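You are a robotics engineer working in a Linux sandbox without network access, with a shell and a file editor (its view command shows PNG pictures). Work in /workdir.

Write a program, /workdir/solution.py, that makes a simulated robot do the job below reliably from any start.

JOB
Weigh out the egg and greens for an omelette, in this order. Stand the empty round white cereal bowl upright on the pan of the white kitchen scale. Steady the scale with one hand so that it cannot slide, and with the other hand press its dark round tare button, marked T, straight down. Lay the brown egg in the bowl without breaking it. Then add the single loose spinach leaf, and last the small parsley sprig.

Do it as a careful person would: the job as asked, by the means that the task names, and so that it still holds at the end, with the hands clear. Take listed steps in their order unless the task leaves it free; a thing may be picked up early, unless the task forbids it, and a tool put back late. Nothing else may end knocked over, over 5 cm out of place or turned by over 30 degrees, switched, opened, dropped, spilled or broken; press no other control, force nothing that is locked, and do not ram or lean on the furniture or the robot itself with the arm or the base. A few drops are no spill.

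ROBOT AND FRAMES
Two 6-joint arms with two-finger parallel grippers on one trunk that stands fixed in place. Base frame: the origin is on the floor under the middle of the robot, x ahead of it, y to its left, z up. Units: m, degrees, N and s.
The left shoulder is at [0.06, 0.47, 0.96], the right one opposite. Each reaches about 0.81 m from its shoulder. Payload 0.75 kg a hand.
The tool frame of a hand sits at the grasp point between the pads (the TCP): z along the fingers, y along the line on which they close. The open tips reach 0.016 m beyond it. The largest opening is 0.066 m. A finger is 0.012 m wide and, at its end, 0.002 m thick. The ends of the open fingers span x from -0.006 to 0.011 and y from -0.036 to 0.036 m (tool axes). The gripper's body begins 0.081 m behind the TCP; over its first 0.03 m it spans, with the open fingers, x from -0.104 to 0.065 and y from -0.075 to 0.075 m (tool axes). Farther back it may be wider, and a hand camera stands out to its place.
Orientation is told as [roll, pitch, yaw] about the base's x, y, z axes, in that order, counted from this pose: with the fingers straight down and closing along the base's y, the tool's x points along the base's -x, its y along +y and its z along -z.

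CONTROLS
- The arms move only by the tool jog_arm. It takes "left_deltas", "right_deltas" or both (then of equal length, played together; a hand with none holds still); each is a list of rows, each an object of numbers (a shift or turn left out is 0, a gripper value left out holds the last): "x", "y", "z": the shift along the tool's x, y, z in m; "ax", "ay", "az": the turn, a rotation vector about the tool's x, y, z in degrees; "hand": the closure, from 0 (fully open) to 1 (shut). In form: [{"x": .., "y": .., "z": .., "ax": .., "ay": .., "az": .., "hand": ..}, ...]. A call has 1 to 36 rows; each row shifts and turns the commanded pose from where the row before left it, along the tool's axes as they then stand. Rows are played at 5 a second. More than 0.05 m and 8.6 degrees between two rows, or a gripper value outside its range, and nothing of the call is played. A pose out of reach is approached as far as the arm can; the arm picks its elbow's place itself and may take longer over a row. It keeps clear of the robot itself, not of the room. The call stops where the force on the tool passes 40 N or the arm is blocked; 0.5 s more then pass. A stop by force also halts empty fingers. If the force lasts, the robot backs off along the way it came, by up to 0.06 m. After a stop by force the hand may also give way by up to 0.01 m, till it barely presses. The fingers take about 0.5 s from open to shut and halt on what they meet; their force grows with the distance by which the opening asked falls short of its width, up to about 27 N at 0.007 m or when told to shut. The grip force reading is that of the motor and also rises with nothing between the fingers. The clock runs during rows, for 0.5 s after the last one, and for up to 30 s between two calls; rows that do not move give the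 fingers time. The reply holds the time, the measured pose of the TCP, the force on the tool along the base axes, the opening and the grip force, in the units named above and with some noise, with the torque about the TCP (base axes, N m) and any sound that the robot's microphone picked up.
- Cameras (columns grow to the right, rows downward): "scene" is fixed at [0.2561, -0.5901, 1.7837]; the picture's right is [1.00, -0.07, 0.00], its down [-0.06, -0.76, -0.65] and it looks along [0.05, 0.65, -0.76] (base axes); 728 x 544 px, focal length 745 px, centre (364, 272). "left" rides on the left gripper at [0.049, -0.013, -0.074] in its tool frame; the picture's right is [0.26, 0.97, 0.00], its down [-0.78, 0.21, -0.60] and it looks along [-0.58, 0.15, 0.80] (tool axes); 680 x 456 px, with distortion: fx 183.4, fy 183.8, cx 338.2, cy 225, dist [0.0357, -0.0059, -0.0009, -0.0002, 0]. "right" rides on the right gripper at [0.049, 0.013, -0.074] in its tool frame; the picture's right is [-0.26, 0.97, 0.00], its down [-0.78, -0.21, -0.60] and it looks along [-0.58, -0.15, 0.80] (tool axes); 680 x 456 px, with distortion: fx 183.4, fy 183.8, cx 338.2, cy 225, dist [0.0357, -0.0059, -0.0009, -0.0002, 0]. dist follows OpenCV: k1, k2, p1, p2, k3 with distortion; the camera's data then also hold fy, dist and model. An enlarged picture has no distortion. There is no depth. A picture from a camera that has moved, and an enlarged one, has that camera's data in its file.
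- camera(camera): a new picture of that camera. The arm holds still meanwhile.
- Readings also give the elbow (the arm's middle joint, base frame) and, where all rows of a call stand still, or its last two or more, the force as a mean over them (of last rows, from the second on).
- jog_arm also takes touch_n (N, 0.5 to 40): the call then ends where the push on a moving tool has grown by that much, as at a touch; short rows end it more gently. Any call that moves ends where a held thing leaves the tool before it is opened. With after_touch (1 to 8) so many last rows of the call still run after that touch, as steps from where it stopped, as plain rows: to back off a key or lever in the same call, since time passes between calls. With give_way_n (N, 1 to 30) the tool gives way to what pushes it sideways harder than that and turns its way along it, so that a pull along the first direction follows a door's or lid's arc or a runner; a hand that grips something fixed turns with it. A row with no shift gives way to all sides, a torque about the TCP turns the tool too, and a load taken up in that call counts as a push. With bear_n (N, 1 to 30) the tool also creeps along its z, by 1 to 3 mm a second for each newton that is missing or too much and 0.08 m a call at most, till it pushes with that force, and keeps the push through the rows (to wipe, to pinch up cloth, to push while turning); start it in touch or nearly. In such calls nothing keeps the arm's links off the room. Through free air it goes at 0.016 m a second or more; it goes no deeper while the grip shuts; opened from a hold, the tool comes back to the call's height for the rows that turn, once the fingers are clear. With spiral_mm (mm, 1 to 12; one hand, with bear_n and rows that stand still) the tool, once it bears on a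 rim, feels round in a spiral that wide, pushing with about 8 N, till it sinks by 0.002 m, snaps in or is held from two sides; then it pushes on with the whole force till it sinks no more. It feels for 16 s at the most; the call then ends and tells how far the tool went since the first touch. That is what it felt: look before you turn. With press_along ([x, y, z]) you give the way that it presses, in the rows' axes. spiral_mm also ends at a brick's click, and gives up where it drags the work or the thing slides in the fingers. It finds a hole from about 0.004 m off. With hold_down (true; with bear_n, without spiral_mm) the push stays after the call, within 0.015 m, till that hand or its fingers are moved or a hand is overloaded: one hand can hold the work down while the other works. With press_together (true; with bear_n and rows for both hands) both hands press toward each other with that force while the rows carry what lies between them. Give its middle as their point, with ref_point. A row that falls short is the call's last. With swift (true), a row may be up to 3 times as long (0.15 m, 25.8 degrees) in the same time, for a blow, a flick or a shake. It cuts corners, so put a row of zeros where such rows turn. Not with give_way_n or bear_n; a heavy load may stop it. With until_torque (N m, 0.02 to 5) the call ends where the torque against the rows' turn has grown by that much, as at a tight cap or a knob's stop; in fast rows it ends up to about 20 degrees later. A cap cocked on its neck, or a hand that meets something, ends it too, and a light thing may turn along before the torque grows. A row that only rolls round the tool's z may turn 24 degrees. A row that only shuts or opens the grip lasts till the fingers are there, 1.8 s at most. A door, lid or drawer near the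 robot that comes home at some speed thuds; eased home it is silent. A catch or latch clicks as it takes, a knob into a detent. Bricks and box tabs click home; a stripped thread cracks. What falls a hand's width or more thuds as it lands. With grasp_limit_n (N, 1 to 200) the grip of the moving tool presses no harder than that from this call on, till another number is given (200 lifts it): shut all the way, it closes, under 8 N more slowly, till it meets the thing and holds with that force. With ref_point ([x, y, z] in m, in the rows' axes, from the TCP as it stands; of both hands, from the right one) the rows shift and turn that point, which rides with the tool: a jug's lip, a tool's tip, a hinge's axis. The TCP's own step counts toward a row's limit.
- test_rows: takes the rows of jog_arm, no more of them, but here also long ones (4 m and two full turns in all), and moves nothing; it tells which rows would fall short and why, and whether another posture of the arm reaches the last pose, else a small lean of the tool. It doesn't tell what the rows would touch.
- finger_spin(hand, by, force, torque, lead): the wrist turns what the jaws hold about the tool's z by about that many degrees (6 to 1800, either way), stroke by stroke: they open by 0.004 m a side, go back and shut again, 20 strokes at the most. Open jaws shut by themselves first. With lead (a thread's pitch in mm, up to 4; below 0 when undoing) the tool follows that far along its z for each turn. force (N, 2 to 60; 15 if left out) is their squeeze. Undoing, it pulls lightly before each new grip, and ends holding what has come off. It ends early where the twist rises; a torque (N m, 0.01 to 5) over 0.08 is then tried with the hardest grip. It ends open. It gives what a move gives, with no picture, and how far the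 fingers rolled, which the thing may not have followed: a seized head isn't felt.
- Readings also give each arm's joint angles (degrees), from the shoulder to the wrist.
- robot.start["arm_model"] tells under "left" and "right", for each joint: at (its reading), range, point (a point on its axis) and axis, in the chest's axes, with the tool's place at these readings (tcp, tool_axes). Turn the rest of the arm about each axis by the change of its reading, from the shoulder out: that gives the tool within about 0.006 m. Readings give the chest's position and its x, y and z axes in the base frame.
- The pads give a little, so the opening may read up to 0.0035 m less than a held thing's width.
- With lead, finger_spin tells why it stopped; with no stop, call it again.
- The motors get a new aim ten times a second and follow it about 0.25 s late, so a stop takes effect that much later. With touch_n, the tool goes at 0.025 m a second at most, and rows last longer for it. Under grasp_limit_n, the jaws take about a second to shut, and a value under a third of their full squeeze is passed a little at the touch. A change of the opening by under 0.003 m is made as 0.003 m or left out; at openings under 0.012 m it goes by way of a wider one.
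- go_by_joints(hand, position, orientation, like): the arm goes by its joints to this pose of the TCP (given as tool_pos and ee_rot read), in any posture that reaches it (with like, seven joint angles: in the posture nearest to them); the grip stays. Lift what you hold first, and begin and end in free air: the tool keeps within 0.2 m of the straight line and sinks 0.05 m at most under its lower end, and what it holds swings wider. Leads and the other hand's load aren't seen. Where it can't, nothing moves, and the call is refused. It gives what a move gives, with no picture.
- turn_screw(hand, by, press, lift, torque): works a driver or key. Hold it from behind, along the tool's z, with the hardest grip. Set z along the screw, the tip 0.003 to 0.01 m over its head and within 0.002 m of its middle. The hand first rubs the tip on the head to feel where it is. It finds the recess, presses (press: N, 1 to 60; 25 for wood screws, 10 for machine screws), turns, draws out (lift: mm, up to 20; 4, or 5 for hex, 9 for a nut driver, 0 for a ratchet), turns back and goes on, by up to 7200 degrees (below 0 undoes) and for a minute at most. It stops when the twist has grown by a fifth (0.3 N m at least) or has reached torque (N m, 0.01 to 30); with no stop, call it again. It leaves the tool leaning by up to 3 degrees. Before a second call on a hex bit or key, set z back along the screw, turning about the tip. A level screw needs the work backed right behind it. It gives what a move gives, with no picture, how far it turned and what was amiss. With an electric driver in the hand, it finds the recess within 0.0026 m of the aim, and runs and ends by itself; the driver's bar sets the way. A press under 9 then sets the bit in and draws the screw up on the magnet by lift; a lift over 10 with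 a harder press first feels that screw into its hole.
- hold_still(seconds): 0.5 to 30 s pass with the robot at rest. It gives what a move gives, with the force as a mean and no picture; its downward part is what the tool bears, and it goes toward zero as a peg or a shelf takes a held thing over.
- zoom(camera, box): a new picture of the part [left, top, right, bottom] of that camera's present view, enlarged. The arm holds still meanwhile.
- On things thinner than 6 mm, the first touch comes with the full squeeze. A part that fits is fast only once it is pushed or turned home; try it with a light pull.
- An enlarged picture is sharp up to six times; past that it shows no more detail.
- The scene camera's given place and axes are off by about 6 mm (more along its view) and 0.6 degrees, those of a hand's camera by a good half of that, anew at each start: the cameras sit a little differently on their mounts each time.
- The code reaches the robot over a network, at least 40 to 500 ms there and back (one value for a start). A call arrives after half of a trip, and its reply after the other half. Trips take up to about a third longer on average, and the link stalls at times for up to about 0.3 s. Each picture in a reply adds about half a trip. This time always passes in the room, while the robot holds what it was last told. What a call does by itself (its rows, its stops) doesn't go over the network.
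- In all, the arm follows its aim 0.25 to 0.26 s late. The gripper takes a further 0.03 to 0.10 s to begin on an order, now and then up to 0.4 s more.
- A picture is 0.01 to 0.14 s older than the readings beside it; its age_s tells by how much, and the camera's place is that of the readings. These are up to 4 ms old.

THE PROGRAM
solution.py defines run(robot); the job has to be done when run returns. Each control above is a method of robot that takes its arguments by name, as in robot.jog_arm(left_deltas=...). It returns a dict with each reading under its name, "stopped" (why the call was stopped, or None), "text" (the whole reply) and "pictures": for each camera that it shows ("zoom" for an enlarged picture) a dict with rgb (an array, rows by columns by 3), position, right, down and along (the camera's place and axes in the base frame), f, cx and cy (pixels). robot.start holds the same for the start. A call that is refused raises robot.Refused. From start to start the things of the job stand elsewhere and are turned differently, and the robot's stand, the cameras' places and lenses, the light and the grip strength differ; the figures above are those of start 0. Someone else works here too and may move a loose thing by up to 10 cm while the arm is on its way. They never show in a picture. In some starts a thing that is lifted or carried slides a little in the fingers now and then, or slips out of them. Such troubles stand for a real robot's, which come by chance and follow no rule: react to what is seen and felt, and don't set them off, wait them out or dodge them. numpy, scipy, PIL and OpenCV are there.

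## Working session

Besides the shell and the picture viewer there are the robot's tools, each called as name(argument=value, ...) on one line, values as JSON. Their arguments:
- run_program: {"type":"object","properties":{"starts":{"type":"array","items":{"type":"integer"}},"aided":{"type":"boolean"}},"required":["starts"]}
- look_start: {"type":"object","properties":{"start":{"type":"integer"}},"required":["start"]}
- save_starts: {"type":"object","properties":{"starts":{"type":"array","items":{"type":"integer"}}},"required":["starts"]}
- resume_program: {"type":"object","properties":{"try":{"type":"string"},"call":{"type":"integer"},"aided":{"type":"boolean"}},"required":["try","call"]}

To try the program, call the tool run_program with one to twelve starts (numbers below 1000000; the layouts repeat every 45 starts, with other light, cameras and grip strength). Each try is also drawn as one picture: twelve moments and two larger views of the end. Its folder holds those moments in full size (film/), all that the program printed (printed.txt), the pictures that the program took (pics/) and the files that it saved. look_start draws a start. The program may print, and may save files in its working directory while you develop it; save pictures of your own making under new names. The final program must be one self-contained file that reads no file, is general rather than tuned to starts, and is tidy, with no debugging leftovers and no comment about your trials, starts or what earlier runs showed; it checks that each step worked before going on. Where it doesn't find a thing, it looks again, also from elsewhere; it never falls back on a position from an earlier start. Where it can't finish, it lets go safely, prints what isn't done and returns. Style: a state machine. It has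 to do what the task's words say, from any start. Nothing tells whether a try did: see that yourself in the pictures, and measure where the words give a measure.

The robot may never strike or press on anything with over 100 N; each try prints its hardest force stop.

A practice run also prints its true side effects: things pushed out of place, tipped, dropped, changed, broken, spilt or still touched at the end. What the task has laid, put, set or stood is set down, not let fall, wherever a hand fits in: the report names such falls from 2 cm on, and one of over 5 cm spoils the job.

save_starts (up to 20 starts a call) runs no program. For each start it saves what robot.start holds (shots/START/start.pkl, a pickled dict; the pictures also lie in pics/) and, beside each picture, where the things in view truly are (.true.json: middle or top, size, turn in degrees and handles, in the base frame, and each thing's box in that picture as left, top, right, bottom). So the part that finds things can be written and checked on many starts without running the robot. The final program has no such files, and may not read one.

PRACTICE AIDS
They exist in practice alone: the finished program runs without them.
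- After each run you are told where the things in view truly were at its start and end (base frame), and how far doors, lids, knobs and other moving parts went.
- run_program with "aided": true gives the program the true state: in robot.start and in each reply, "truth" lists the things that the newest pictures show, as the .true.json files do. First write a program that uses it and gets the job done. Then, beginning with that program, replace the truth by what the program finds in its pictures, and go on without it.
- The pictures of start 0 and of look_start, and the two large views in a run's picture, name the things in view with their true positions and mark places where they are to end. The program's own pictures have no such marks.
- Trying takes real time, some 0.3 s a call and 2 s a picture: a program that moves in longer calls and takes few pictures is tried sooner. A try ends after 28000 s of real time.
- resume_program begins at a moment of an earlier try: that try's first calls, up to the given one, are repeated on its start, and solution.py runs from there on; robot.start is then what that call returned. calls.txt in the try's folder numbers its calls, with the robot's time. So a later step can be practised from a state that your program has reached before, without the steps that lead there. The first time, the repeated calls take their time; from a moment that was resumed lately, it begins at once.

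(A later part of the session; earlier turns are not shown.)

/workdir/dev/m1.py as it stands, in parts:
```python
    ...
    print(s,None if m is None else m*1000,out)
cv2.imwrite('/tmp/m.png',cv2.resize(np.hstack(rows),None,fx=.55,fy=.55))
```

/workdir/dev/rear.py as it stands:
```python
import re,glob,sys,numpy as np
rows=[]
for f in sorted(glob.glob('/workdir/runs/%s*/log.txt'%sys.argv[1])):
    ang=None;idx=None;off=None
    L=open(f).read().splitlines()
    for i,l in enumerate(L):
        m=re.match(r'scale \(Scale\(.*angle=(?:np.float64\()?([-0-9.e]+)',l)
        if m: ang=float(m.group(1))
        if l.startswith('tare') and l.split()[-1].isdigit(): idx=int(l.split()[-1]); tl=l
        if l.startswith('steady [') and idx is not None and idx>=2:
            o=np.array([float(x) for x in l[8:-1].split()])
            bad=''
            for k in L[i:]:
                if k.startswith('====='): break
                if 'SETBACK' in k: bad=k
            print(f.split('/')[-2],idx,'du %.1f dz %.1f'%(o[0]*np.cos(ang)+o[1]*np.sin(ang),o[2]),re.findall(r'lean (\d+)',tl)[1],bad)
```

run_program(starts=[200,201,202,203,204,205,206,207,208,209,210,211])

```text
start 200: the program ran to its end; ended at 344 s after 180 calls; force stops 0; side effects: none; picture: runs/040_start200/film.png
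truly, at the start (base frame, m): cereal bowl middle [0.43, 0.1, 0.934], turned -90.0 degrees; kitchen scale pan top [0.474, -0.132, 0.918], turned 94.0 degrees; kitchen scale middle [0.492, -0.131, 0.909], turned 94.0 degrees; kitchen scale tare button middle [0.574, -0.071, 0.919], slid to -0.0 (shut 0.0, open 0.002); egg middle [0.385, -0.334, 0.919], turned 11.0 degrees; spinach leaf middle [0.257, -0.295, 0.904], turned 120.0 degrees; parsley sprig middle [0.279, 0.009, 0.921], turned 166.0 degrees; china garlic spoon middle [0.585, 0.545, 0.916], turned -59.0 degrees; china salt spoon middle [0.636, 0.569, 0.916], turned -57.0 degrees; top right island drawer middle [0.477, -0.08, 0.779], slid to 0.0 (shut 0.0, open 0.475); mushroom slice middle [0.659, 0.636, 0.955], turned -180.0 degrees; mushroom slice middle [0.667, 0.634, 0.962], turned -27.0 degrees; mushroom slice middle [0.654, 0.648, 0.948], turned 162.0 degrees; square dinner plate middle [0.659, 0.352, 0.914], turned -83.0 degrees
truly, at the end (base frame, m): cereal bowl middle [0.458, -0.136, 0.952], turned -112.0 degrees; kitchen scale middle [0.492, -0.131, 0.909], turned 94.0 degrees; kitchen scale tare button middle [0.574, -0.07, 0.919], slid to -0.0 (shut 0.0, open 0.002); egg middle [0.466, -0.131, 0.945], turned -43.0 degrees; spinach leaf middle [0.451, -0.159, 0.946], turned -6.0 degrees; parsley sprig middle [0.43, -0.145, 0.979], turned -100.0 degrees; china garlic spoon middle [0.585, 0.545, 0.916], turned -59.0 degrees; china salt spoon middle [0.636, 0.569, 0.916], turned -57.0 degrees; mushroom slice middle [0.659, 0.636, 0.955], turned -180.0 degrees; mushroom slice middle [0.667, 0.634, 0.962], turned -27.0 degrees; mushroom slice middle [0.654, 0.648, 0.948], turned 162.0 degrees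; square dinner plate middle [0.659, 0.352, 0.914], turned -83.0 degrees; mushroom slice middle [0.658, 0.669, 0.953], turned -144.0 degrees
truly, parts that move: kitchen scale tare button slides from 0 (shut) to 2 (open) mm: -0 at the start, -0 to 2 on the way, -0 at the end; top right island drawer slides from 0 (shut) to 475 (open) mm: 0 at the start, 0 to 0 on the way, 0 at the end; dial turns from 0 (shut) to 355 (open) degrees: 0 at the start, 0 to 0 on the way, 0 at the end; second right island drawer slides from 0 (shut) to 475 (open) mm: 0 at the start, 0 to 0 on the way, 0 at the end; third right island drawer slides from 0 (shut) to 475 (open) mm: 0 at the start, 0 to 0 on the way, 0 at the end
All done.

start 201: the program ran to its end; ended at 306 s after 161 calls; force stops 0; side effects: none; picture: runs/040_start201/film.png
truly, at the start (base frame, m): cereal bowl middle [0.417, 0.177, 0.934], turned -91.0 degrees; kitchen scale pan top [0.468, -0.01, 0.918], turned -90.0 degrees; kitchen scale middle [0.45, -0.01, 0.909], turned -90.0 degrees; kitchen scale tare button middle [0.364, -0.065, 0.919], slid to -0.0 (shut 0.0, open 0.002); egg middle [0.464, -0.194, 0.919], turned 75.0 degrees; spinach leaf middle [0.373, -0.231, 0.904], turned -57.0 degrees; parsley sprig middle [0.277, 0.156, 0.921], turned 84.0 degrees; top right island drawer middle [0.477, 0.02, 0.779], slid to 0.0 (shut 0.0, open 0.475)
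truly, at the end (base frame, m): cereal bowl middle [0.465, -0.015, 0.952], turned -100.0 degrees; kitchen scale pan top [0.468, -0.01, 0.918], turned -90.0 degrees; kitchen scale middle [0.45, -0.01, 0.909], turned -90.0 degrees; kitchen scale tare button middle [0.364, -0.065, 0.919], slid to -0.0 (shut 0.0, open 0.002); egg middle [0.477, 0.0, 0.945], turned 135.0 degrees; spinach leaf middle [0.449, -0.018, 0.952], turned -112.0 degrees; parsley sprig middle [0.455, -0.025, 0.962], turned 104.0 degrees; china garlic spoon middle [0.585, 0.645, 0.916], turned -59.0 degrees; square dinner plate middle [0.659, 0.452, 0.914], turned -83.0 degrees; china salt spoon middle [0.636, 0.669, 0.916], turned -57.0 degrees
truly, parts that move: kitchen scale tare button slides from 0 (shut) to 2 (open) mm: -0 at the start, -0 to 2 on the way, -0 at the end; top right island drawer slides from 0 (shut) to 475 (open) mm: 0 at the start, 0 to 0 on the way, 0 at the end; second right island drawer slides from 0 (shut) to 475 (open) mm: 0 at the start, 0 to 0 on the way, 0 at the end; dial turns from 0 (shut) to 355 (open) degrees: 0 at the start, 0 to 0 on the way, 0 at the end
All done.

start 202: the program ran to its end; ended at 288 s after 180 calls; force stops 0; side effects: none; picture: runs/040_start202/film.png
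truly, at the start (base frame, m): cereal bowl middle [0.399, 0.29, 0.934], turned 19.0 degrees; kitchen scale pan top [0.512, -0.042, 0.918], turned -83.0 degrees; kitchen scale middle [0.494, -0.044, 0.909], turned -83.0 degrees; kitchen scale tare button middle [0.415, -0.109, 0.919], slid to -0.0 (shut 0.0, open 0.002); egg middle [0.42, -0.207, 0.919], turned -132.0 degrees; spinach leaf middle [0.298, -0.116, 0.904], turned 63.0 degrees; parsley sprig middle [0.284, 0.008, 0.921], turned -4.0 degrees; top right island drawer middle [0.477, -0.03, 0.779], slid to 0.0 (shut 0.0, open 0.475)
truly, at the end (base frame, m): cereal bowl middle [0.51, -0.044, 0.952], turned 1.0 degrees; kitchen scale pan top [0.512, -0.042, 0.918], turned -83.0 degrees; kitchen scale middle [0.494, -0.044, 0.909], turned -83.0 degrees; kitchen scale tare button middle [0.415, -0.109, 0.919], slid to -0.0 (shut 0.0, open 0.002); egg middle [0.518, -0.031, 0.945], turned -57.0 degrees; spinach leaf middle [0.524, -0.06, 0.943], turned 48.0 degrees; parsley sprig middle [0.49, -0.026, 0.971], turned 64.0 degrees; china garlic spoon middle [0.585, 0.595, 0.916], turned -59.0 degrees; square dinner plate middle [0.659, 0.403, 0.914], turned -83.0 degrees; china salt spoon middle [0.635, 0.619, 0.916], turned -57.0 degrees
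truly, parts that move: kitchen scale tare button slides from 0 (shut) to 2 (open) mm: -0 at the start, -0 to 2 on the way, -0 at the end; top right island drawer slides from 0 (shut) to 475 (open) mm: 0 at the start, 0 to 0 on the way, 0 at the end; dial turns from 0 (shut) to 355 (open) degrees: 0 at the start, 0 to 0 on the way, 0 at the end; second right island drawer slides from 0 (shut) to 475 (open) mm: 0 at the start, 0 to 0 on the way, 0 at the end; third right island drawer slides from 0 (shut) to 475 (open) mm: 0 at the start, 0 to 0 on the way, 0 at the end
While adding the spinach leaf: the right arm was stopped in row 4 (right hand): the held thing left the tool.
All done.

start 203: the program ran to its end; ended at 347 s after 162 calls; force stops 0; side effects: none; picture: runs/040_start203/film.png
truly, at the start (base frame, m): cereal bowl middle [0.42, 0.209, 0.934], turned 3.0 degrees; kitchen scale pan top [0.434, -0.089, 0.918], turned 75.0 degrees; kitchen scale middle [0.451, -0.094, 0.909], turned 75.0 degrees; kitchen scale tare button middle [0.548, -0.063, 0.919], slid to -0.0 (shut 0.0, open 0.002); egg middle [0.414, -0.285, 0.919], turned 113.0 degrees; spinach leaf middle [0.259, -0.18, 0.904], turned -2.0 degrees; parsley sprig middle [0.278, 0.183, 0.921], turned 84.0 degrees
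truly, at the end (base frame, m): cereal bowl middle [0.42, -0.085, 0.952], turned -20.0 degrees; kitchen scale pan top [0.434, -0.09, 0.918], turned 75.0 degrees; kitchen scale middle [0.451, -0.094, 0.909], turned 75.0 degrees; kitchen scale tare button middle [0.548, -0.063, 0.919], slid to -0.0 (shut 0.0, open 0.002); egg middle [0.431, -0.069, 0.945], turned 135.0 degrees; spinach leaf middle [0.416, -0.1, 0.945], turned -9.0 degrees; parsley sprig middle [0.404, -0.087, 0.963], turned 62.0 degrees; china garlic spoon middle [0.585, 0.645, 0.916], turned -59.0 degrees; square dinner plate middle [0.659, 0.452, 0.914], turned -83.0 degrees; china salt spoon middle [0.636, 0.669, 0.916], turned -57.0 degrees
truly, parts that move: kitchen scale tare button slides from 0 (shut) to 2 (open) mm: -0 at the start, -0 to 2 on the way, -0 at the end; top right island drawer slides from 0 (shut) to 475 (open) mm: 0 at the start, 0 to 0 on the way, 0 at the end; dial turns from 0 (shut) to 355 (open) degrees: 0 at the start, 0 to 0 on the way, 0 at the end; second right island drawer slides from 0 (shut) to 475 (open) mm: 0 at the start, 0 to 0 on the way, 0 at the end
All done.

start 204: the program ran to its end; ended at 271 s after 164 calls; force stops 0; side effects: none; picture: runs/040_start204/film.png
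truly, at the start (base frame, m): cereal bowl middle [0.424, 0.237, 0.934], turned 2.0 degrees; kitchen scale pan top [0.468, 0.04, 0.918], turned -90.0 degrees; kitchen scale middle [0.45, 0.04, 0.909], turned -90.0 degrees; kitchen scale tare button middle [0.364, -0.015, 0.919], slid to -0.0 (shut 0.0, open 0.002); egg middle [0.406, -0.132, 0.919], turned -60.0 degrees; spinach leaf middle [0.289, -0.186, 0.904], turned 17.0 degrees; parsley sprig middle [0.268, 0.238, 0.921], turned -10.0 degrees; top right island drawer middle [0.477, 0.07, 0.779], slid to 0.0 (shut 0.0, open 0.475)
truly, at the end (base frame, m): cereal bowl middle [0.47, 0.041, 0.952], turned -16.0 degrees; kitchen scale pan top [0.468, 0.04, 0.918], turned -90.0 degrees; kitchen scale middle [0.45, 0.04, 0.909], turned -90.0 degrees; kitchen scale tare button middle [0.364, -0.015, 0.919], slid to -0.0 (shut 0.0, open 0.002); egg middle [0.471, 0.029, 0.945], turned -94.0 degrees; spinach leaf middle [0.451, 0.051, 0.944], turned 60.0 degrees; parsley sprig middle [0.457, 0.061, 0.966], turned 173.0 degrees; square dinner plate middle [0.659, 0.503, 0.914], turned -83.0 degrees; china garlic spoon middle [0.585, 0.695, 0.916], turned -59.0 degrees
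truly, parts that move: kitchen scale tare button slides from 0 (shut) to 2 (open) mm: -0 at the start, -0 to 2 on the way, -0 at the end; top right island drawer slides from 0 (shut) to 475 (open) mm: 0 at the start, 0 to 0 on the way, 0 at the end; dial turns from 0 (shut) to 355 (open) degrees: 0 at the start, 0 to 0 on the way, 0 at the end; second right island drawer slides from 0 (shut) to 475 (open) mm: 0 at the start, 0 to 0 on the way, 0 at the end
While adding the parsley sprig: the left arm was stopped in row 35 (left hand): the held thing left the tool.
All done.

start 205: the program ran to its end; ended at 292 s after 190 calls; force stops 0; side effects: none; picture: runs/040_start205/film.png
truly, at the start (base frame, m): cereal bowl middle [0.469, 0.254, 0.934], turned 88.0 degrees; kitchen scale pan top [0.523, -0.072, 0.918], turned -176.0 degrees; kitchen scale middle [0.522, -0.054, 0.909], turned -176.0 degrees; kitchen scale tare button middle [0.461, 0.028, 0.919], slid to -0.0 (shut 0.0, open 0.002); egg middle [0.482, -0.309, 0.919], turned 10.0 degrees; spinach leaf middle [0.333, -0.195, 0.904], turned 130.0 degrees; parsley sprig middle [0.323, 0.177, 0.921], turned 172.0 degrees
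truly, at the end (base frame, m): cereal bowl middle [0.517, -0.074, 0.952], turned 38.0 degrees; kitchen scale pan top [0.523, -0.072, 0.918], turned -176.0 degrees; kitchen scale middle [0.522, -0.054, 0.909], turned -176.0 degrees; kitchen scale tare button middle [0.461, 0.028, 0.919], slid to -0.0 (shut 0.0, open 0.002); egg middle [0.527, -0.059, 0.946], turned -46.0 degrees; spinach leaf middle [0.497, -0.072, 0.942], turned 83.0 degrees; parsley sprig middle [0.534, -0.08, 0.972], turned 24.0 degrees; china garlic spoon middle [0.635, 0.595, 0.916], turned -59.0 degrees
truly, parts that move: kitchen scale tare button slides from 0 (shut) to 2 (open) mm: -0 at the start, -0 to 2 on the way, -0 at the end; top right island drawer slides from 0 (shut) to 475 (open) mm: 0 at the start, 0 to 0 on the way, 0 at the end; dial turns from 0 (shut) to 355 (open) degrees: 0 at the start, 0 to 0 on the way, 0 at the end; second right island drawer slides from 0 (shut) to 475 (open) mm: 0 at the start, 0 to 0 on the way, 0 at the end
All done.

start 206: the program ran to its end; ended at 308 s after 186 calls; force stops 0; side effects: none; picture: runs/040_start206/film.png
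truly, at the start (base frame, m): cereal bowl middle [0.404, 0.268, 0.934], turned -68.0 degrees; kitchen scale pan top [0.542, -0.05, 0.918], turned 4.0 degrees; kitchen scale middle [0.543, -0.068, 0.909], turned 4.0 degrees; kitchen scale tare button middle [0.604, -0.15, 0.919], slid to -0.0 (shut 0.0, open 0.002); egg middle [0.501, -0.327, 0.919], turned 54.0 degrees; spinach leaf middle [0.316, -0.215, 0.904], turned 76.0 degrees; parsley sprig middle [0.336, 0.06, 0.921], turned 124.0 degrees
truly, at the end (base frame, m): cereal bowl middle [0.528, -0.057, 0.952], turned -108.0 degrees; kitchen scale pan top [0.542, -0.05, 0.918], turned 4.0 degrees; kitchen scale middle [0.543, -0.068, 0.909], turned 4.0 degrees; kitchen scale tare button middle [0.604, -0.15, 0.919], slid to -0.0 (shut 0.0, open 0.002); egg middle [0.544, -0.041, 0.946], turned 128.0 degrees; spinach leaf middle [0.521, -0.066, 0.948], turned 75.0 degrees; parsley sprig middle [0.513, -0.069, 0.977], turned -77.0 degrees; china garlic spoon middle [0.635, 0.595, 0.916], turned -59.0 degrees
truly, parts that move: kitchen scale tare button slides from 0 (shut) to 2 (open) mm: -0 at the start, -0 to 2 on the way, -0 at the end; top right island drawer slides from 0 (shut) to 475 (open) mm: 0 at the start, 0 to 0 on the way, 0 at the end; dial turns from 0 (shut) to 355 (open) degrees: 0 at the start, 0 to 0 on the way, 0 at the end; second right island drawer slides from 0 (shut) to 475 (open) mm: 0 at the start, 0 to 0 on the way, 0 at the end; third right island drawer slides from 0 (shut) to 475 (open) mm: 0 at the start, 0 to 0 on the way, 0 at the end
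All done.

start 207: the program ran to its end; ended at 352 s after 217 calls; force stops 0; side effects: none; picture: runs/040_start207/film.png
truly, at the start (base frame, m): cereal bowl middle [0.48, 0.25, 0.934], turned -90.0 degrees; kitchen scale pan top [0.518, 0.04, 0.918], turned -90.0 degrees; kitchen scale middle [0.5, 0.04, 0.909], turned -90.0 degrees; kitchen scale tare button middle [0.414, -0.015, 0.919], slid to -0.0 (shut 0.0, open 0.002); egg middle [0.404, -0.185, 0.919], turned -12.0 degrees; spinach leaf middle [0.342, -0.109, 0.904], turned 123.0 degrees; parsley sprig middle [0.311, 0.238, 0.921], turned 73.0 degrees; top right island drawer middle [0.527, 0.07, 0.779], slid to 0.0 (shut 0.0, open 0.475)
truly, at the end (base frame, m): cereal bowl middle [0.514, 0.055, 0.952], turned -104.0 degrees; kitchen scale pan top [0.518, 0.04, 0.918], turned -90.0 degrees; kitchen scale middle [0.5, 0.04, 0.909], turned -90.0 degrees; kitchen scale tare button middle [0.414, -0.015, 0.919], slid to -0.0 (shut 0.0, open 0.002); egg middle [0.525, 0.042, 0.945], turned 46.0 degrees; spinach leaf middle [0.496, 0.068, 0.944], turned 72.0 degrees; parsley sprig middle [0.485, 0.055, 0.973], turned 97.0 degrees
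truly, parts that move: kitchen scale tare button slides from 0 (shut) to 2 (open) mm: -0 at the start, -0 to 2 on the way, -0 at the end; top right island drawer slides from 0 (shut) to 475 (open) mm: 0 at the start, 0 to 0 on the way, 0 at the end; second right island drawer slides from 0 (shut) to 475 (open) mm: 0 at the start, 0 to 0 on the way, 0 at the end; dial turns from 0 (shut) to 355 (open) degrees: 0 at the start, 0 to 0 on the way, 0 at the end
All done.

start 208: the program ran to its end; ended at 255 s after 167 calls; force stops 0; side effects: none; picture: runs/040_start208/film.png
truly, at the start (base frame, m): cereal bowl middle [0.43, 0.15, 0.934], turned -90.0 degrees; kitchen scale pan top [0.468, -0.06, 0.918], turned -90.0 degrees; kitchen scale middle [0.45, -0.06, 0.909], turned -90.0 degrees; kitchen scale tare button middle [0.364, -0.115, 0.919], slid to -0.0 (shut 0.0, open 0.002); egg middle [0.492, -0.292, 0.919], turned 148.0 degrees; spinach leaf middle [0.37, -0.213, 0.904], turned -67.0 degrees; parsley sprig middle [0.283, 0.113, 0.921], turned 1.0 degrees; top right island drawer middle [0.477, -0.03, 0.779], slid to 0.0 (shut 0.0, open 0.475)
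truly, at the end (base frame, m): cereal bowl middle [0.465, -0.052, 0.952], turned -102.0 degrees; kitchen scale pan top [0.468, -0.06, 0.918], turned -90.0 degrees; kitchen scale middle [0.45, -0.06, 0.909], turned -90.0 degrees; kitchen scale tare button middle [0.364, -0.115, 0.919], slid to -0.0 (shut 0.0, open 0.002); egg middle [0.481, -0.036, 0.946], turned 142.0 degrees; spinach leaf middle [0.475, -0.074, 0.948], turned -171.0 degrees; parsley sprig middle [0.451, -0.036, 0.968], turned 45.0 degrees; china garlic spoon middle [0.585, 0.595, 0.916], turned -59.0 degrees; square dinner plate middle [0.659, 0.402, 0.914], turned -83.0 degrees; china salt spoon middle [0.636, 0.619, 0.916], turned -57.0 degrees; mushroom slice middle [0.659, 0.686, 0.955], turned -180.0 degrees
truly, parts that move: kitchen scale tare button slides from 0 (shut) to 2 (open) mm: -0 at the start, -0 to 2 on the way, -0 at the end; top right island drawer slides from 0 (shut) to 475 (open) mm: 0 at the start, 0 to 0 on the way, 0 at the end; second right island drawer slides from 0 (shut) to 475 (open) mm: 0 at the start, 0 to 0 on the way, 0 at the end; dial turns from 0 (shut) to 355 (open) degrees: 0 at the start, 0 to 0 on the way, 0 at the end
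All done.

start 209: the program ran to its end; ended at 294 s after 167 calls; force stops 0; side effects: none; picture: runs/040_start209/film.png
truly, at the start (base frame, m): cereal bowl middle [0.43, 0.15, 0.934], turned -90.0 degrees; kitchen scale pan top [0.478, -0.044, 0.918], turned -9.0 degrees; kitchen scale middle [0.475, -0.062, 0.909], turned -9.0 degrees; kitchen scale tare button middle [0.516, -0.156, 0.919], slid to -0.0 (shut 0.0, open 0.002); egg middle [0.454, -0.282, 0.919], turned -5.0 degrees; spinach leaf middle [0.287, -0.11, 0.904], turned 67.0 degrees; parsley sprig middle [0.281, 0.205, 0.921], turned -111.0 degrees; top right island drawer middle [0.477, -0.03, 0.779], slid to 0.0 (shut 0.0, open 0.475)
truly, at the end (base frame, m): cereal bowl middle [0.478, -0.054, 0.952], turned -101.0 degrees; kitchen scale pan top [0.478, -0.044, 0.918], turned -9.0 degrees; kitchen scale middle [0.475, -0.062, 0.909], turned -9.0 degrees; kitchen scale tare button middle [0.516, -0.156, 0.919], slid to -0.0 (shut 0.0, open 0.002); egg middle [0.495, -0.046, 0.945], turned -50.0 degrees; spinach leaf middle [0.459, -0.058, 0.942], turned 100.0 degrees; parsley sprig middle [0.444, -0.088, 0.969], turned -110.0 degrees; china garlic spoon middle [0.585, 0.595, 0.916], turned -59.0 degrees; square dinner plate middle [0.659, 0.402, 0.914], turned -83.0 degrees; china salt spoon middle [0.636, 0.619, 0.916], turned -57.0 degrees; mushroom slice middle [0.659, 0.686, 0.955], turned -180.0 degrees
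truly, parts that move: kitchen scale tare button slides from 0 (shut) to 2 (open) mm: -0 at the start, -0 to 2 on the way, -0 at the end; top right island drawer slides from 0 (shut) to 475 (open) mm: 0 at the start, 0 to 0 on the way, 0 at the end; dial turns from 0 (shut) to 355 (open) degrees: 0 at the start, 0 to 0 on the way, 0 at the end; second right island drawer slides from 0 (shut) to 475 (open) mm: 0 at the start, 0 to 0 on the way, 0 at the end
All done.

start 210: the program ran to its end; ended at 299 s after 163 calls; force stops 0; side effects: none; picture: runs/040_start210/film.png
truly, at the start (base frame, m): cereal bowl middle [0.419, 0.146, 0.934], turned -167.0 degrees; kitchen scale pan top [0.478, -0.074, 0.918], turned 103.0 degrees; kitchen scale middle [0.496, -0.07, 0.909], turned 103.0 degrees; kitchen scale tare button middle [0.568, 0.002, 0.919], slid to -0.0 (shut 0.0, open 0.002); egg middle [0.358, -0.305, 0.919], turned -107.0 degrees; spinach leaf middle [0.271, -0.278, 0.904], turned 126.0 degrees; parsley sprig middle [0.252, 0.07, 0.92], turned 91.0 degrees; top right island drawer middle [0.477, -0.08, 0.779], slid to 0.0 (shut 0.0, open 0.475)
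truly, at the end (base frame, m): cereal bowl middle [0.47, -0.076, 0.952], turned 178.0 degrees; kitchen scale pan top [0.479, -0.074, 0.918], turned 103.0 degrees; kitchen scale middle [0.496, -0.07, 0.909], turned 103.0 degrees; kitchen scale tare button middle [0.568, 0.003, 0.919], slid to -0.0 (shut 0.0, open 0.002); egg middle [0.477, -0.067, 0.945], turned -49.0 degrees; spinach leaf middle [0.454, -0.092, 0.952], turned 32.0 degrees; parsley sprig middle [0.448, -0.083, 0.965], turned -109.0 degrees; china garlic spoon middle [0.585, 0.545, 0.916], turned -59.0 degrees; china salt spoon middle [0.636, 0.569, 0.916], turned -57.0 degrees; mushroom slice middle [0.659, 0.636, 0.955], turned -180.0 degrees; mushroom slice middle [0.667, 0.634, 0.962], turned -27.0 degrees; square dinner plate middle [0.659, 0.352, 0.914], turned -83.0 degrees; mushroom slice middle [0.658, 0.669, 0.953], turned -144.0 degrees
truly, parts that move: kitchen scale tare button slides from 0 (shut) to 2 (open) mm: -0 at the start, -0 to 2 on the way, -0 at the end; top right island drawer slides from 0 (shut) to 475 (open) mm: 0 at the start, 0 to 0 on the way, 0 at the end; dial turns from 0 (shut) to 355 (open) degrees: 0 at the start, 0 to 0 on the way, 0 at the end; second right island drawer slides from 0 (shut) to 475 (open) mm: 0 at the start, 0 to 0 on the way, 0 at the end
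All done.

start 211: the program ran to its end; ended at 468 s after 263 calls; force stops 0; side effects: none; picture: runs/040_start211/film.png
truly, at the start (base frame, m): cereal bowl middle [0.512, 0.19, 0.934], turned -84.0 degrees; kitchen scale pan top [0.576, -0.121, 0.918], turned 93.0 degrees; kitchen scale middle [0.594, -0.12, 0.909], turned 93.0 degrees; kitchen scale tare button middle [0.677, -0.061, 0.919], slid to -0.0 (shut 0.0, open 0.002); egg middle [0.382, -0.253, 0.919], turned -66.0 degrees; spinach leaf middle [0.512, -0.369, 0.904], turned 134.0 degrees; parsley sprig middle [0.375, -0.017, 0.921], turned 148.0 degrees
truly, at the end (base frame, m): cereal bowl middle [0.546, -0.092, 0.952], turned -114.0 degrees; kitchen scale pan top [0.564, -0.086, 0.918], turned 117.0 degrees; kitchen scale middle [0.58, -0.078, 0.909], turned 117.0 degrees; kitchen scale tare button middle [0.631, 0.01, 0.919], slid to -0.0 (shut 0.0, open 0.002); egg middle [0.558, -0.082, 0.945], turned -62.0 degrees; spinach leaf middle [0.534, -0.099, 0.949], turned -131.0 degrees; parsley sprig middle [0.53, -0.111, 0.975], turned -81.0 degrees
truly, parts that move: kitchen scale tare button slides from 0 (shut) to 2 (open) mm: -0 at the start, -0 to 2 on the way, -0 at the end; top right island drawer slides from 0 (shut) to 475 (open) mm: 0 at the start, 0 to 0 on the way, 0 at the end; dial turns from 0 (shut) to 355 (open) degrees: 0 at the start, 0 to 0 on the way, 0 at the end; second right island drawer slides from 0 (shut) to 475 (open) mm: 0 at the start, 0 to 0 on the way, 0 at the end; third right island drawer slides from 0 (shut) to 475 (open) mm: 0 at the start, 0 to 0 on the way, 0 at the end
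While taring the scale: the scale does not show zero.
All done.
```

```bash
cd /workdir && python3 dev/rear.py 040; awk '/===== TARE/{f=1} /===== LOOK egg/{f=0} f' runs/040_start211/log.txt | grep -v "miss \[\|  jog" | cut -c1-200; ls runs/040_start211 runs/040_start211/film | head -80 | tr '\n' ' '; cat dev/fin.py
```

```text
040_start203 2 du 2.1 dz -0.1 32 
040_start205 2 du 1.2 dz 1.8 24 
040_start206 3 du -0.6 dz 0.6 24 
040_start211 3 du 4.7 dz 0.8 40 SETBACK the scale does not show zero
040_start211 3 du 3.2 dz 0.8 40 
===== TARE cereal bowl
tare left cost 16.9 lean 48 L 0.593 roll 58 at [0.6299 0.0124 0.9361] open 0.000  right cost 5.5 lean 40 L 0.434 roll 68 at [ 0.5195 -0.1804  0.934 ] open 0.000 3
  look scene v037
scale (Scale(xy=array([ 0.5892, -0.0766]), angle=np.float64(0.4898490633876466)), np.float32(0.77528274))
steady [3.7118 2.9907 0.7563]
  look left v038
button [-3.4074  3.9259]
pressed True 0.0135 [ 3.3772 -0.1127 -4.2074]
  look scene v039
text 0.9616 0.0490
SETBACK the scale does not show zero
===== RECOVER cereal bowl
===== NEXT cereal bowl
===== TARE cereal bowl
tare left cost 18.9 lean 48 L 0.593 roll 58 at [0.6299 0.0124 0.9361] open 0.000  right cost 7.5 lean 40 L 0.434 roll 68 at [ 0.5195 -0.1804  0.934 ] open 0.000 3
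  look scene v040
scale (Scale(xy=array([ 0.5893, -0.0765]), angle=np.float64(0.49111420817365115)), np.float32(0.77486765))
steady [2.831  1.5249 0.8153]
  look left v041
button [-3.2381  4.1722]
pressed True 0.0121 [ 0.6241 -1.0333 -4.4258]
  look scene v042
text 0.9458 0.0290
===== NEXT cereal bowl
runs/040_start211: calls.txt film film.png log.txt pics printed.txt solution.py v001.jpg v001.pkl v002.jpg v002.pkl v003.jpg v003.pkl v004.jpg v004.pkl v005.jpg v005.pkl v006.jpg v006.pkl v007.jpg v007.pkl v008.jpg v008.pkl v009.jpg v009.pkl v010.jpg v010.pkl v011.jpg v011.pkl v012.jpg v012.pkl v013.jpg v013.pkl v014.jpg v014.pkl v015.jpg v015.pkl v016.jpg v016.pkl v017.jpg v017.pkl v018.jpg v018.pkl v019.jpg v019.pkl v020.jpg v020.pkl v021.jpg v021.pkl v022.jpg v022.pkl v023.jpg v023.pkl v024.jpg v024.pkl v025.jpg v025.pkl v026.jpg v026.pkl v027.jpg v027.pkl v028.jpg v028.pkl v029.jpg v029.pkl v030.jpg v030.pkl v031.jpg v031.pkl v032.jpg v032.pkl v033.jpg v033.pkl v034.jpg v034.pkl v035.jpg v035.pkl v036.jpg v036.pkl import sys,glob,re,numpy as np
rows=[]
for pat in sys.argv[1:]:
  for d in sorted(glob.glob('/workdir/runs/%s*'%pat)):
    try: L=open(d+'/log.txt').read().splitlines()
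    except: continue
    st='';last={};goal={};grasp={};bowl=None
    for l in L:
        if l.startswith('====='): st=l.split(None,2)[2]
        m=re.search(r'\| \[(\S+), (\S+), (\S+)\] tilt (\d+)',l)
        if m and l.startswith('  jog'): last[st]=np.array([float(m[i]) for i in (1,2,3,4)])
        if l.startswith('goal') and 'RELAY' not in l: goal[st]=l
        if l.startswith('grasp'): grasp[st]=l
    if 'parsley sprig' not in goal or 'parsley sprig' not in last: continue
    def g(l):
        m=re.search(r'(\w+) cost (\S+) lean (\d+) L (\S+) roll (\S+) at \[\s*(\S+)\s+(\S+)\s+(\S+?)\s*\]',l); return m
    b=last['cereal bowl'];e=last['egg'];s=last['spinach leaf'];p=last['parsley sprig']
    gp,gs,gg=g(goal['parsley sprig']),g(goal['spinach leaf']),g(grasp['parsley sprig'])
    r=lambda v:1000*np.hypot(*(v[:2]-b[:2]))
    print('%s egg r%2.0f | leaf c%4s z%.0f r%2.0f t%3.0f | pars grasp %2s goal %s c%4s lean %2s L%s z%.0f -> z%.0f r%2.0f t%3.0f'%(d[-11:],r(e),gs[2],1000*s[2]-900,r(s),s[3],gg[3],gp[1][0],gp[2],gp[3],gp[4],1000*float(gp[8])-900,1000*p[2]-900,r(p),p[3]))
    rows.append(p[2])
print(np.percentile(rows,[0,25,50,75,90,100]))
```

```bash
cd /workdir && ls runs/040_start211/pics | tail -4; ls runs/040_start211/film | tr '\n' ' '; cat > dev/last.py <<'E'
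import sys,glob,subprocess
fs=[]
for d in sorted(glob.glob('/workdir/runs/%s_*'%sys.argv[1])):
    fs.append(sorted(glob.glob(d+'/pics/*.png')+glob.glob(d+'/pics/*.jpg'))[-1])
import cv2,numpy as np
T=[];w,h=480,330
for f in fs:
    im=cv2.imread(f);k=min(w/im.shape[1],h/im.shape[0]);im=cv2.resize(im,None,fx=k,fy=k,interpolation=cv2.INTER_AREA)
    t=np.zeros((h,w,3),'u1');t[:im.shape[0],:im.shape[1]]=im[:h,:w];cv2.putText(t,f.split('/')[-3],(3,15),0,0.55,(0,0,255),2);T.append(t)
T+=[T[0]*0]*(-len(T)%3)
cv2.imwrite('/tmp/m.png',np.vstack([np.hstack(T[i:i+3]) for i in range(0,len(T),3)]))
E
python3 dev/last.py 040
```

```text
287_zoom.json
287_zoom.png
299_zoom.json
299_zoom.png
00_0s.png 01_24s.png 02_69s.png 03_93s.png 04_116s.png 05_151s.png 06_179s.png 07_226s.png 08_270s.png 09_334s.png 10_393s.png 11_468s.png 
```

View /tmp/m.png

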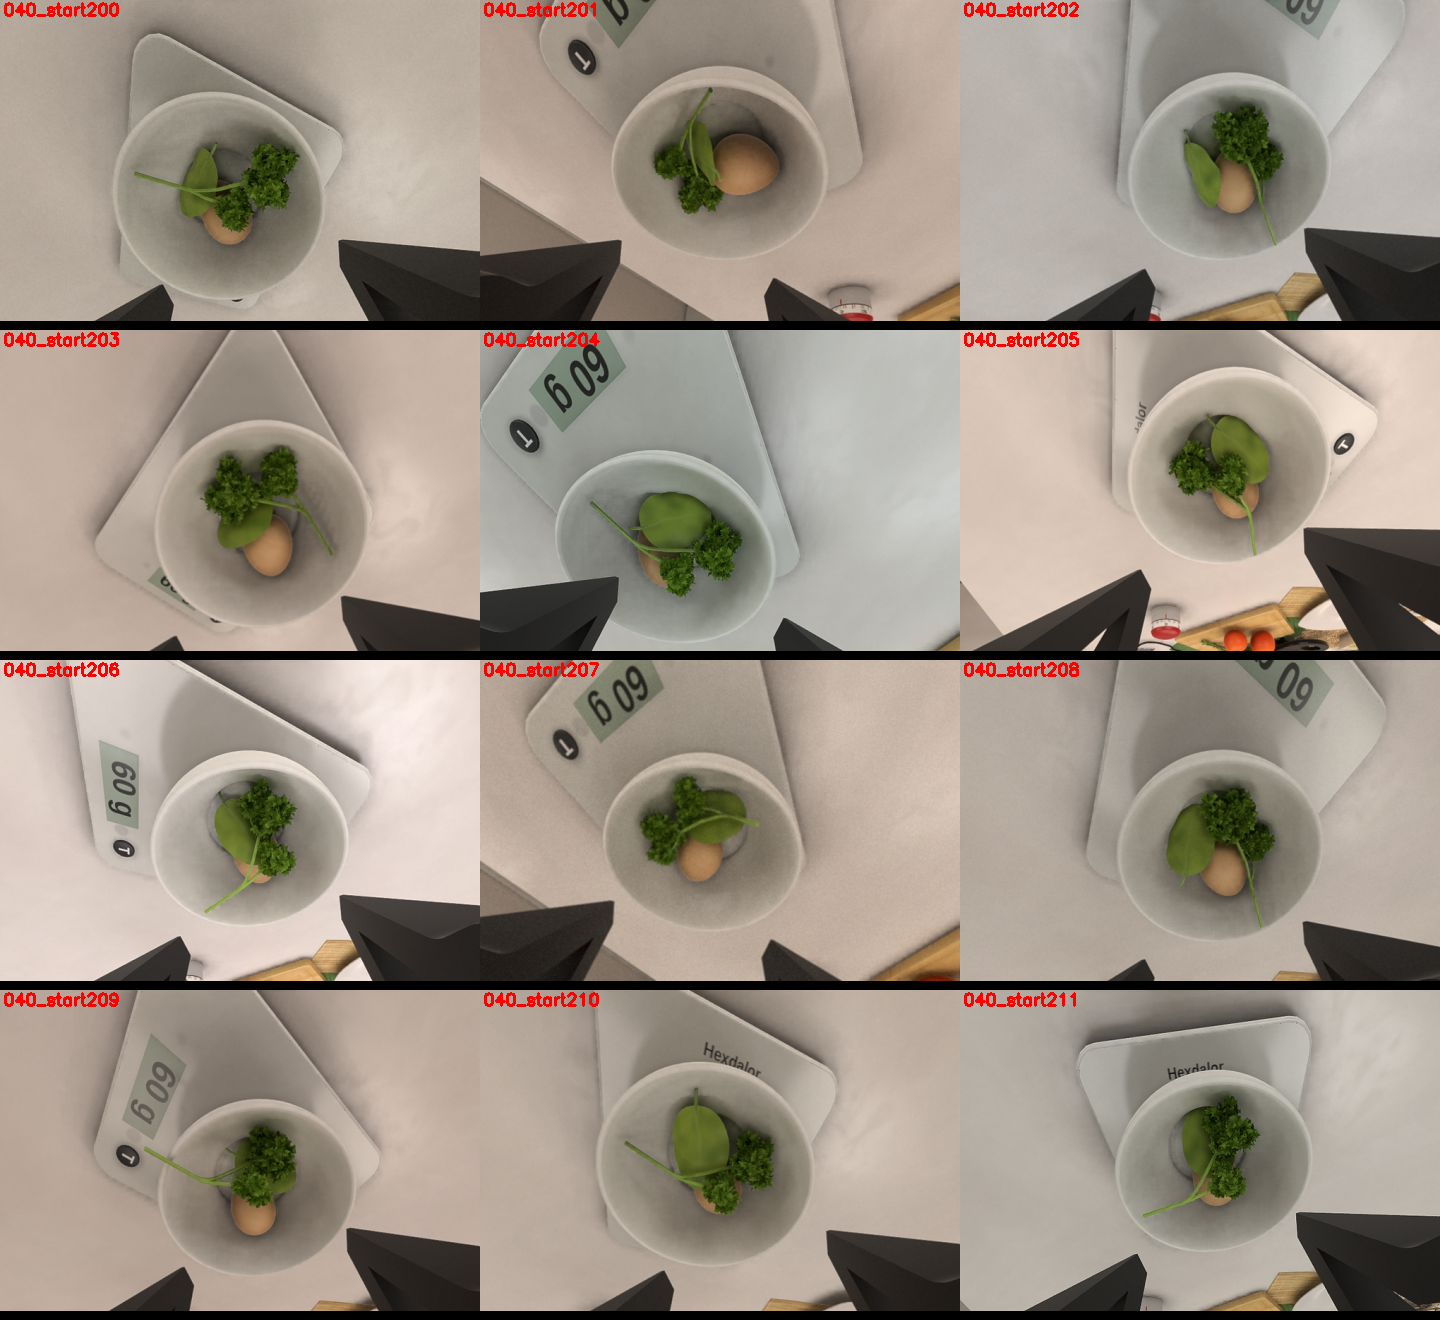

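```bash
cd /workdir && grep -H "^text" runs/040*/log.txt | tr '\n' ' '; python3 - <<'E'
import cv2,glob,numpy as np
T=[]
for d in ['039_start110','040_start200','040_start205','040_start210','040_start211','040_start203']:
    f=sorted(glob.glob('/workdir/runs/%s/film/*.png'%d))[-1];im=cv2.imread(f);print(im.shape)
    h,w=im.shape[:2];c=im[int(h*.42):int(h*.92),int(w*.2):int(w*.7)]
    c=cv2.resize(c,(480,360),interpolation=cv2.INTER_CUBIC);cv2.putText(c,d,(3,15),0,0.55,(0,0,255),2);T.append(c)
cv2.imwrite('/tmp/m.png',np.vstack([np.hstack(T[:3]),np.hstack(T[3:])]))
E
```

```text
runs/040_start200/log.txt:text 0.9611 0.0290 runs/040_start201/log.txt:text 0.8429 0.0285 runs/040_start202/log.txt:text 0.9517 0.0285 runs/040_start203/log.txt:text 0.9674 0.0290 runs/040_start204/log.txt:text 0.9656 0.0285 runs/040_start205/log.txt:text 0.9771 0.0290 runs/040_start206/log.txt:text 0.9417 0.0290 runs/040_start207/log.txt:text 0.9656 0.0285 runs/040_start208/log.txt:text 0.9582 0.0290 runs/040_start209/log.txt:text 1.0059 0.0290 runs/040_start210/log.txt:text 0.9839 0.0290 runs/040_start211/log.txt:text 0.9616 0.0490 runs/040_start211/log.txt:text 0.9458 0.0290 (400, 640, 3)
(400, 640, 3)
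(400, 640, 3)
(400, 640, 3)
(400, 640, 3)
(400, 640, 3)
```

View /tmp/m.png

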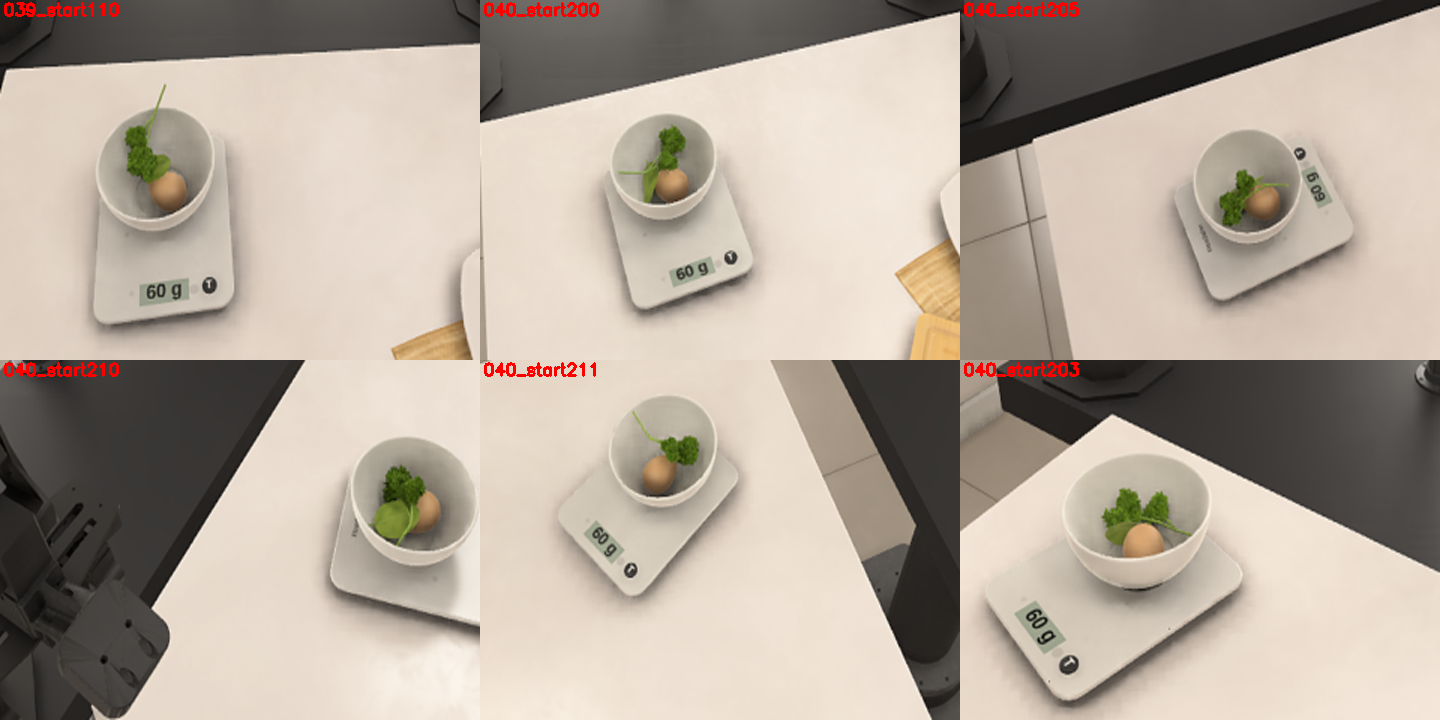

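```bash
cd /workdir && python3 dev/fin.py 030 031 032 033 038 039 | awk '{print}' | sort -t'>' -k2 | tail -16; python3 dev/fin.py 030 031 032 033 038 039 | tail -1; awk '/===== LOOK parsley/{f=1} f' runs/039_start110/log.txt | grep -v "miss \[" | cut -c1-200 | tail -45
```

```text
030_start69 egg r11 | leaf c11.1 z46 r20 t 67 | pars grasp  0 goal l c 7.5 lean 18 L0.569 z71 -> z76 r14 t 60
031_start86 egg r 6 | leaf c11.5 z58 r23 t 34 | pars grasp  0 goal l c 8.3 lean 18 L0.575 z77 -> z77 r33 t 38
39_start106 egg r17 | leaf c 9.8 z54 r23 t 23 | pars grasp  0 goal l c 9.5 lean 24 L0.550 z75 -> z78 r17 t 57
32_start116 egg r17 | leaf c10.4 z52 r14 t 51 | pars grasp 15 goal r c12.1 lean 30 L0.559 z75 -> z78 r18 t 64
39_start122 egg r 9 | leaf c 7.8 z44 r23 t 57 | pars grasp  0 goal r c 6.3 lean  0 L0.563 z72 -> z78 r30 t 20
39_start166 egg r13 | leaf c 9.2 z53 r14 t 43 | pars grasp  8 goal r c10.7 lean 24 L0.558 z79 -> z79 r22 t 71
030_start72 egg r16 | leaf c 9.3 z45 r16 t 56 | pars grasp  0 goal l c 8.3 lean 36 L0.553 z84 -> z80 r20 t 59
031_start90 egg r 4 | leaf c10.3 z59 r24 t 62 | pars grasp  0 goal l c 6.6 lean 12 L0.514 z76 -> z80 r22 t 75
031_start85 egg r 7 | leaf c 9.7 z57 r20 t 54 | pars grasp 17 goal r c 8.3 lean 18 L0.533 z80 -> z81 r27 t 24
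030_start77 egg r 2 | leaf c 9.8 z57 r24 t 26 | pars grasp  0 goal r c 5.2 lean  0 L0.562 z70 -> z82 r21 t 39
031_start98 egg r 4 | leaf c10.2 z59 r22 t 44 | pars grasp  0 goal r c 8.3 lean 12 L0.573 z79 -> z82 r37 t 30
031_start87 egg r 9 | leaf c 9.9 z46 r21 t 67 | pars grasp  0 goal l c 7.8 lean 24 L0.557 z75 -> z85 r22 t 47
031_start81 egg r11 | leaf c11.3 z38 r28 t147 | pars grasp  0 goal r c11.1 lean 36 L0.581 z88 -> z85 r47 t 80
030_start74 egg r11 | leaf c 9.0 z53 r18 t 34 | pars grasp  0 goal l c 9.4 lean 36 L0.586 z68 -> z87 r30 t 23
030_start70 egg r 7 | leaf c 9.0 z54 r21 t 26 | pars grasp 45 goal r c 5.7 lean 24 L0.554 z80 -> z89 r25 t 18
39_start110 egg r12 | leaf c 8.0 z52 r17 t 33 | pars grasp  0 goal r c 5.9 lean  0 L0.544 z70 -> z90 r36 t 57
[0.023  0.969  0.973  0.978  0.9826 0.99  ]
  look right v032
scale (Scale(xy=array([ 0.4934, -0.1286]), angle=np.float64(0.06002893217445208)), np.float32(0.17857143))
food parsley sprig (array([0.3049, 0.0117]), 64, np.float64(0.073), np.float64(0.035), True, 0.9)
===== PICK parsley sprig
grasp right cost 5.2 lean 0 L 0.567 roll -4 at [0.3091 0.0124 0.922 ] open 0.057 0.03454869225121962
  jog right 357.3000 4 [0.3086 0.0132 0.9963] L 0.564 F 9 1.1000 o 0.0660   | [0.279, 0.009, 0.921] tilt 21
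  look right v033
food parsley sprig (array([0.305 , 0.0116]), 64, np.float64(0.073), np.float64(0.036), True, 0.9)
grasp right cost 0.0 lean 0 L 0.567 roll -4 at [0.3091 0.0124 0.922 ] open 0.057 0.03481797563429148
  jog right 359.2000 3 [0.3104 0.0152 0.9674] L 0.563 F 4 3.9000 o 0.0570   | [0.279, 0.009, 0.921] tilt 21
  look right v034
food parsley sprig (array([0.3052, 0.0118]), 64, np.float64(0.073), np.float64(0.036), True, 0.9)
still there [0.1635 0.2413 0.    ]
  jog right 360.9000 3 [0.3108 0.0137 0.9528] L 0.563 F 6 2.1000 o 0.0570   | [0.279, 0.009, 0.921] tilt 21
  jog right 362.2000 3 [0.309 0.012 0.945] L 0.561 F 7 5.4000 o 0.0570   | [0.279, 0.009, 0.921] tilt 21
  jog right 363.4000 3 [0.3098 0.0127 0.9323] L 0.562 F 22 -1.6000 o 0.0570   | [0.279, 0.009, 0.921] tilt 21
  jog right 364.8000 3 [0.3091 0.0143 0.9212] L 0.563 F 25 -3.5000 o 0.0570   | [0.279, 0.009, 0.921] tilt 21
at grasp [-0.0235  1.9244 -0.7753]
  jog right 367.4000 2 [0.3093 0.015  0.9213] L 0.565 F 4 3.3000 o 0.0332   | [0.28, 0.009, 0.921] tilt 22
  jog right 368.3000 1 [0.3093 0.015  0.9212] L 0.565 F 4 3.2000 o 0.0332   | [0.28, 0.009, 0.921] tilt 22
  jog right 370.2000 6 [0.3103 0.0159 0.9517] L 0.565 F 8 -6.7000 o 0.0330   | [0.28, 0.012, 0.952] tilt 23
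===== PLACE parsley sprig
goal right cost 5.9 lean 0 L 0.544 roll -3 at [ 0.4466 -0.15    0.9705] open 0.043 2360
  jog right 374.2000 15 [ 0.4396 -0.1579  1.0548] L 0.541 F 22 5.4000 o 0.0330   | [0.414, -0.15, 1.055] tilt 27
  look right v035
bowl [(np.float64(0.6805071149553571), array([ 0.4637, -0.1294,  0.918 ]))]
  jog right 376.5000 6 [ 0.4459 -0.1515  0.9981] L 0.544 F 22 -7.1000 o 0.0330   | [0.422, -0.142, 1.003] tilt 20
  jog right 377.8000 3 [ 0.4457 -0.15    0.987 ] L 0.545 F 23 -5.7000 o 0.0328   | [0.424, -0.138, 0.995] tilt 24
  jog right 378.7000 1 [ 0.4467 -0.149   0.9869] L 0.545 F 7 6.6000 o 0.0328   | [0.425, -0.137, 0.995] tilt 24
  jog right 379.6000 1 [ 0.4466 -0.149   0.9819] L 0.545 F 12 -1.4000 o 0.0328   | [0.426, -0.137, 0.993] tilt 28
  jog right 381.0000 1 [ 0.4459 -0.1497  0.9783] L 0.545 F 19 -3.2000 o 0.0318   | [0.426, -0.139, 0.994] tilt 32
landed 0.0021 [-0.733   0.2261  1.7596]
  jog right 383.1000 2 [ 0.446  -0.1497  0.9784] L 0.545 F 3 -0.7000 o 0.0428   | [0.429, -0.151, 0.991] tilt 66 MOVED spinach leaf [0.449, -0.144, 0.952]->[0.445, -0.141, 0.953]
  jog right 384.3000 3 [ 0.4458 -0.1501  0.9987] L 0.545 F 24 4.0000 o 0.0428   | [0.429, -0.147, 0.99] tilt 57
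  jog right 385.6000 2 [ 0.4454 -0.1501  0.9991] L 0.545 F 13 0.0000 o 0.0588   | [0.429, -0.147, 0.99] tilt 57
  jog right 387.7000 7 [ 0.4381 -0.1563  1.0586] L 0.544 F 11 -2.1000 o 0.0588   | [0.429, -0.147, 0.99] tilt 57
===== LOOK parsley sprig
  jog right 389.1000 3 [ 0.4298 -0.1535  1.1037] L 0.558 F 9 -9.2000 o 0.0658   | [0.429, -0.147, 0.99] tilt 57
  look right v036
scale (Scale(xy=array([ 0.4927, -0.1268]), angle=np.float64(0.05967039202879233)), np.float32(0.22585718))
bowl [(np.float64(0.796697813889076), array([ 0.4634, -0.1289,  0.918 ]))]
food parsley sprig (array([ 0.4427, -0.1504]), -156, np.float64(0.075), np.float64(0.039), True, np.float64(0.9500000000000001))
===== NEXT parsley sprig
===== LEAVE parsley sprig
  jog right 393.0000 14 [ 0.3166 -0.4689  1.1522] L 0.468 F 15 8.1000 o 0.0658   | [0.429, -0.147, 0.99] tilt 57
```

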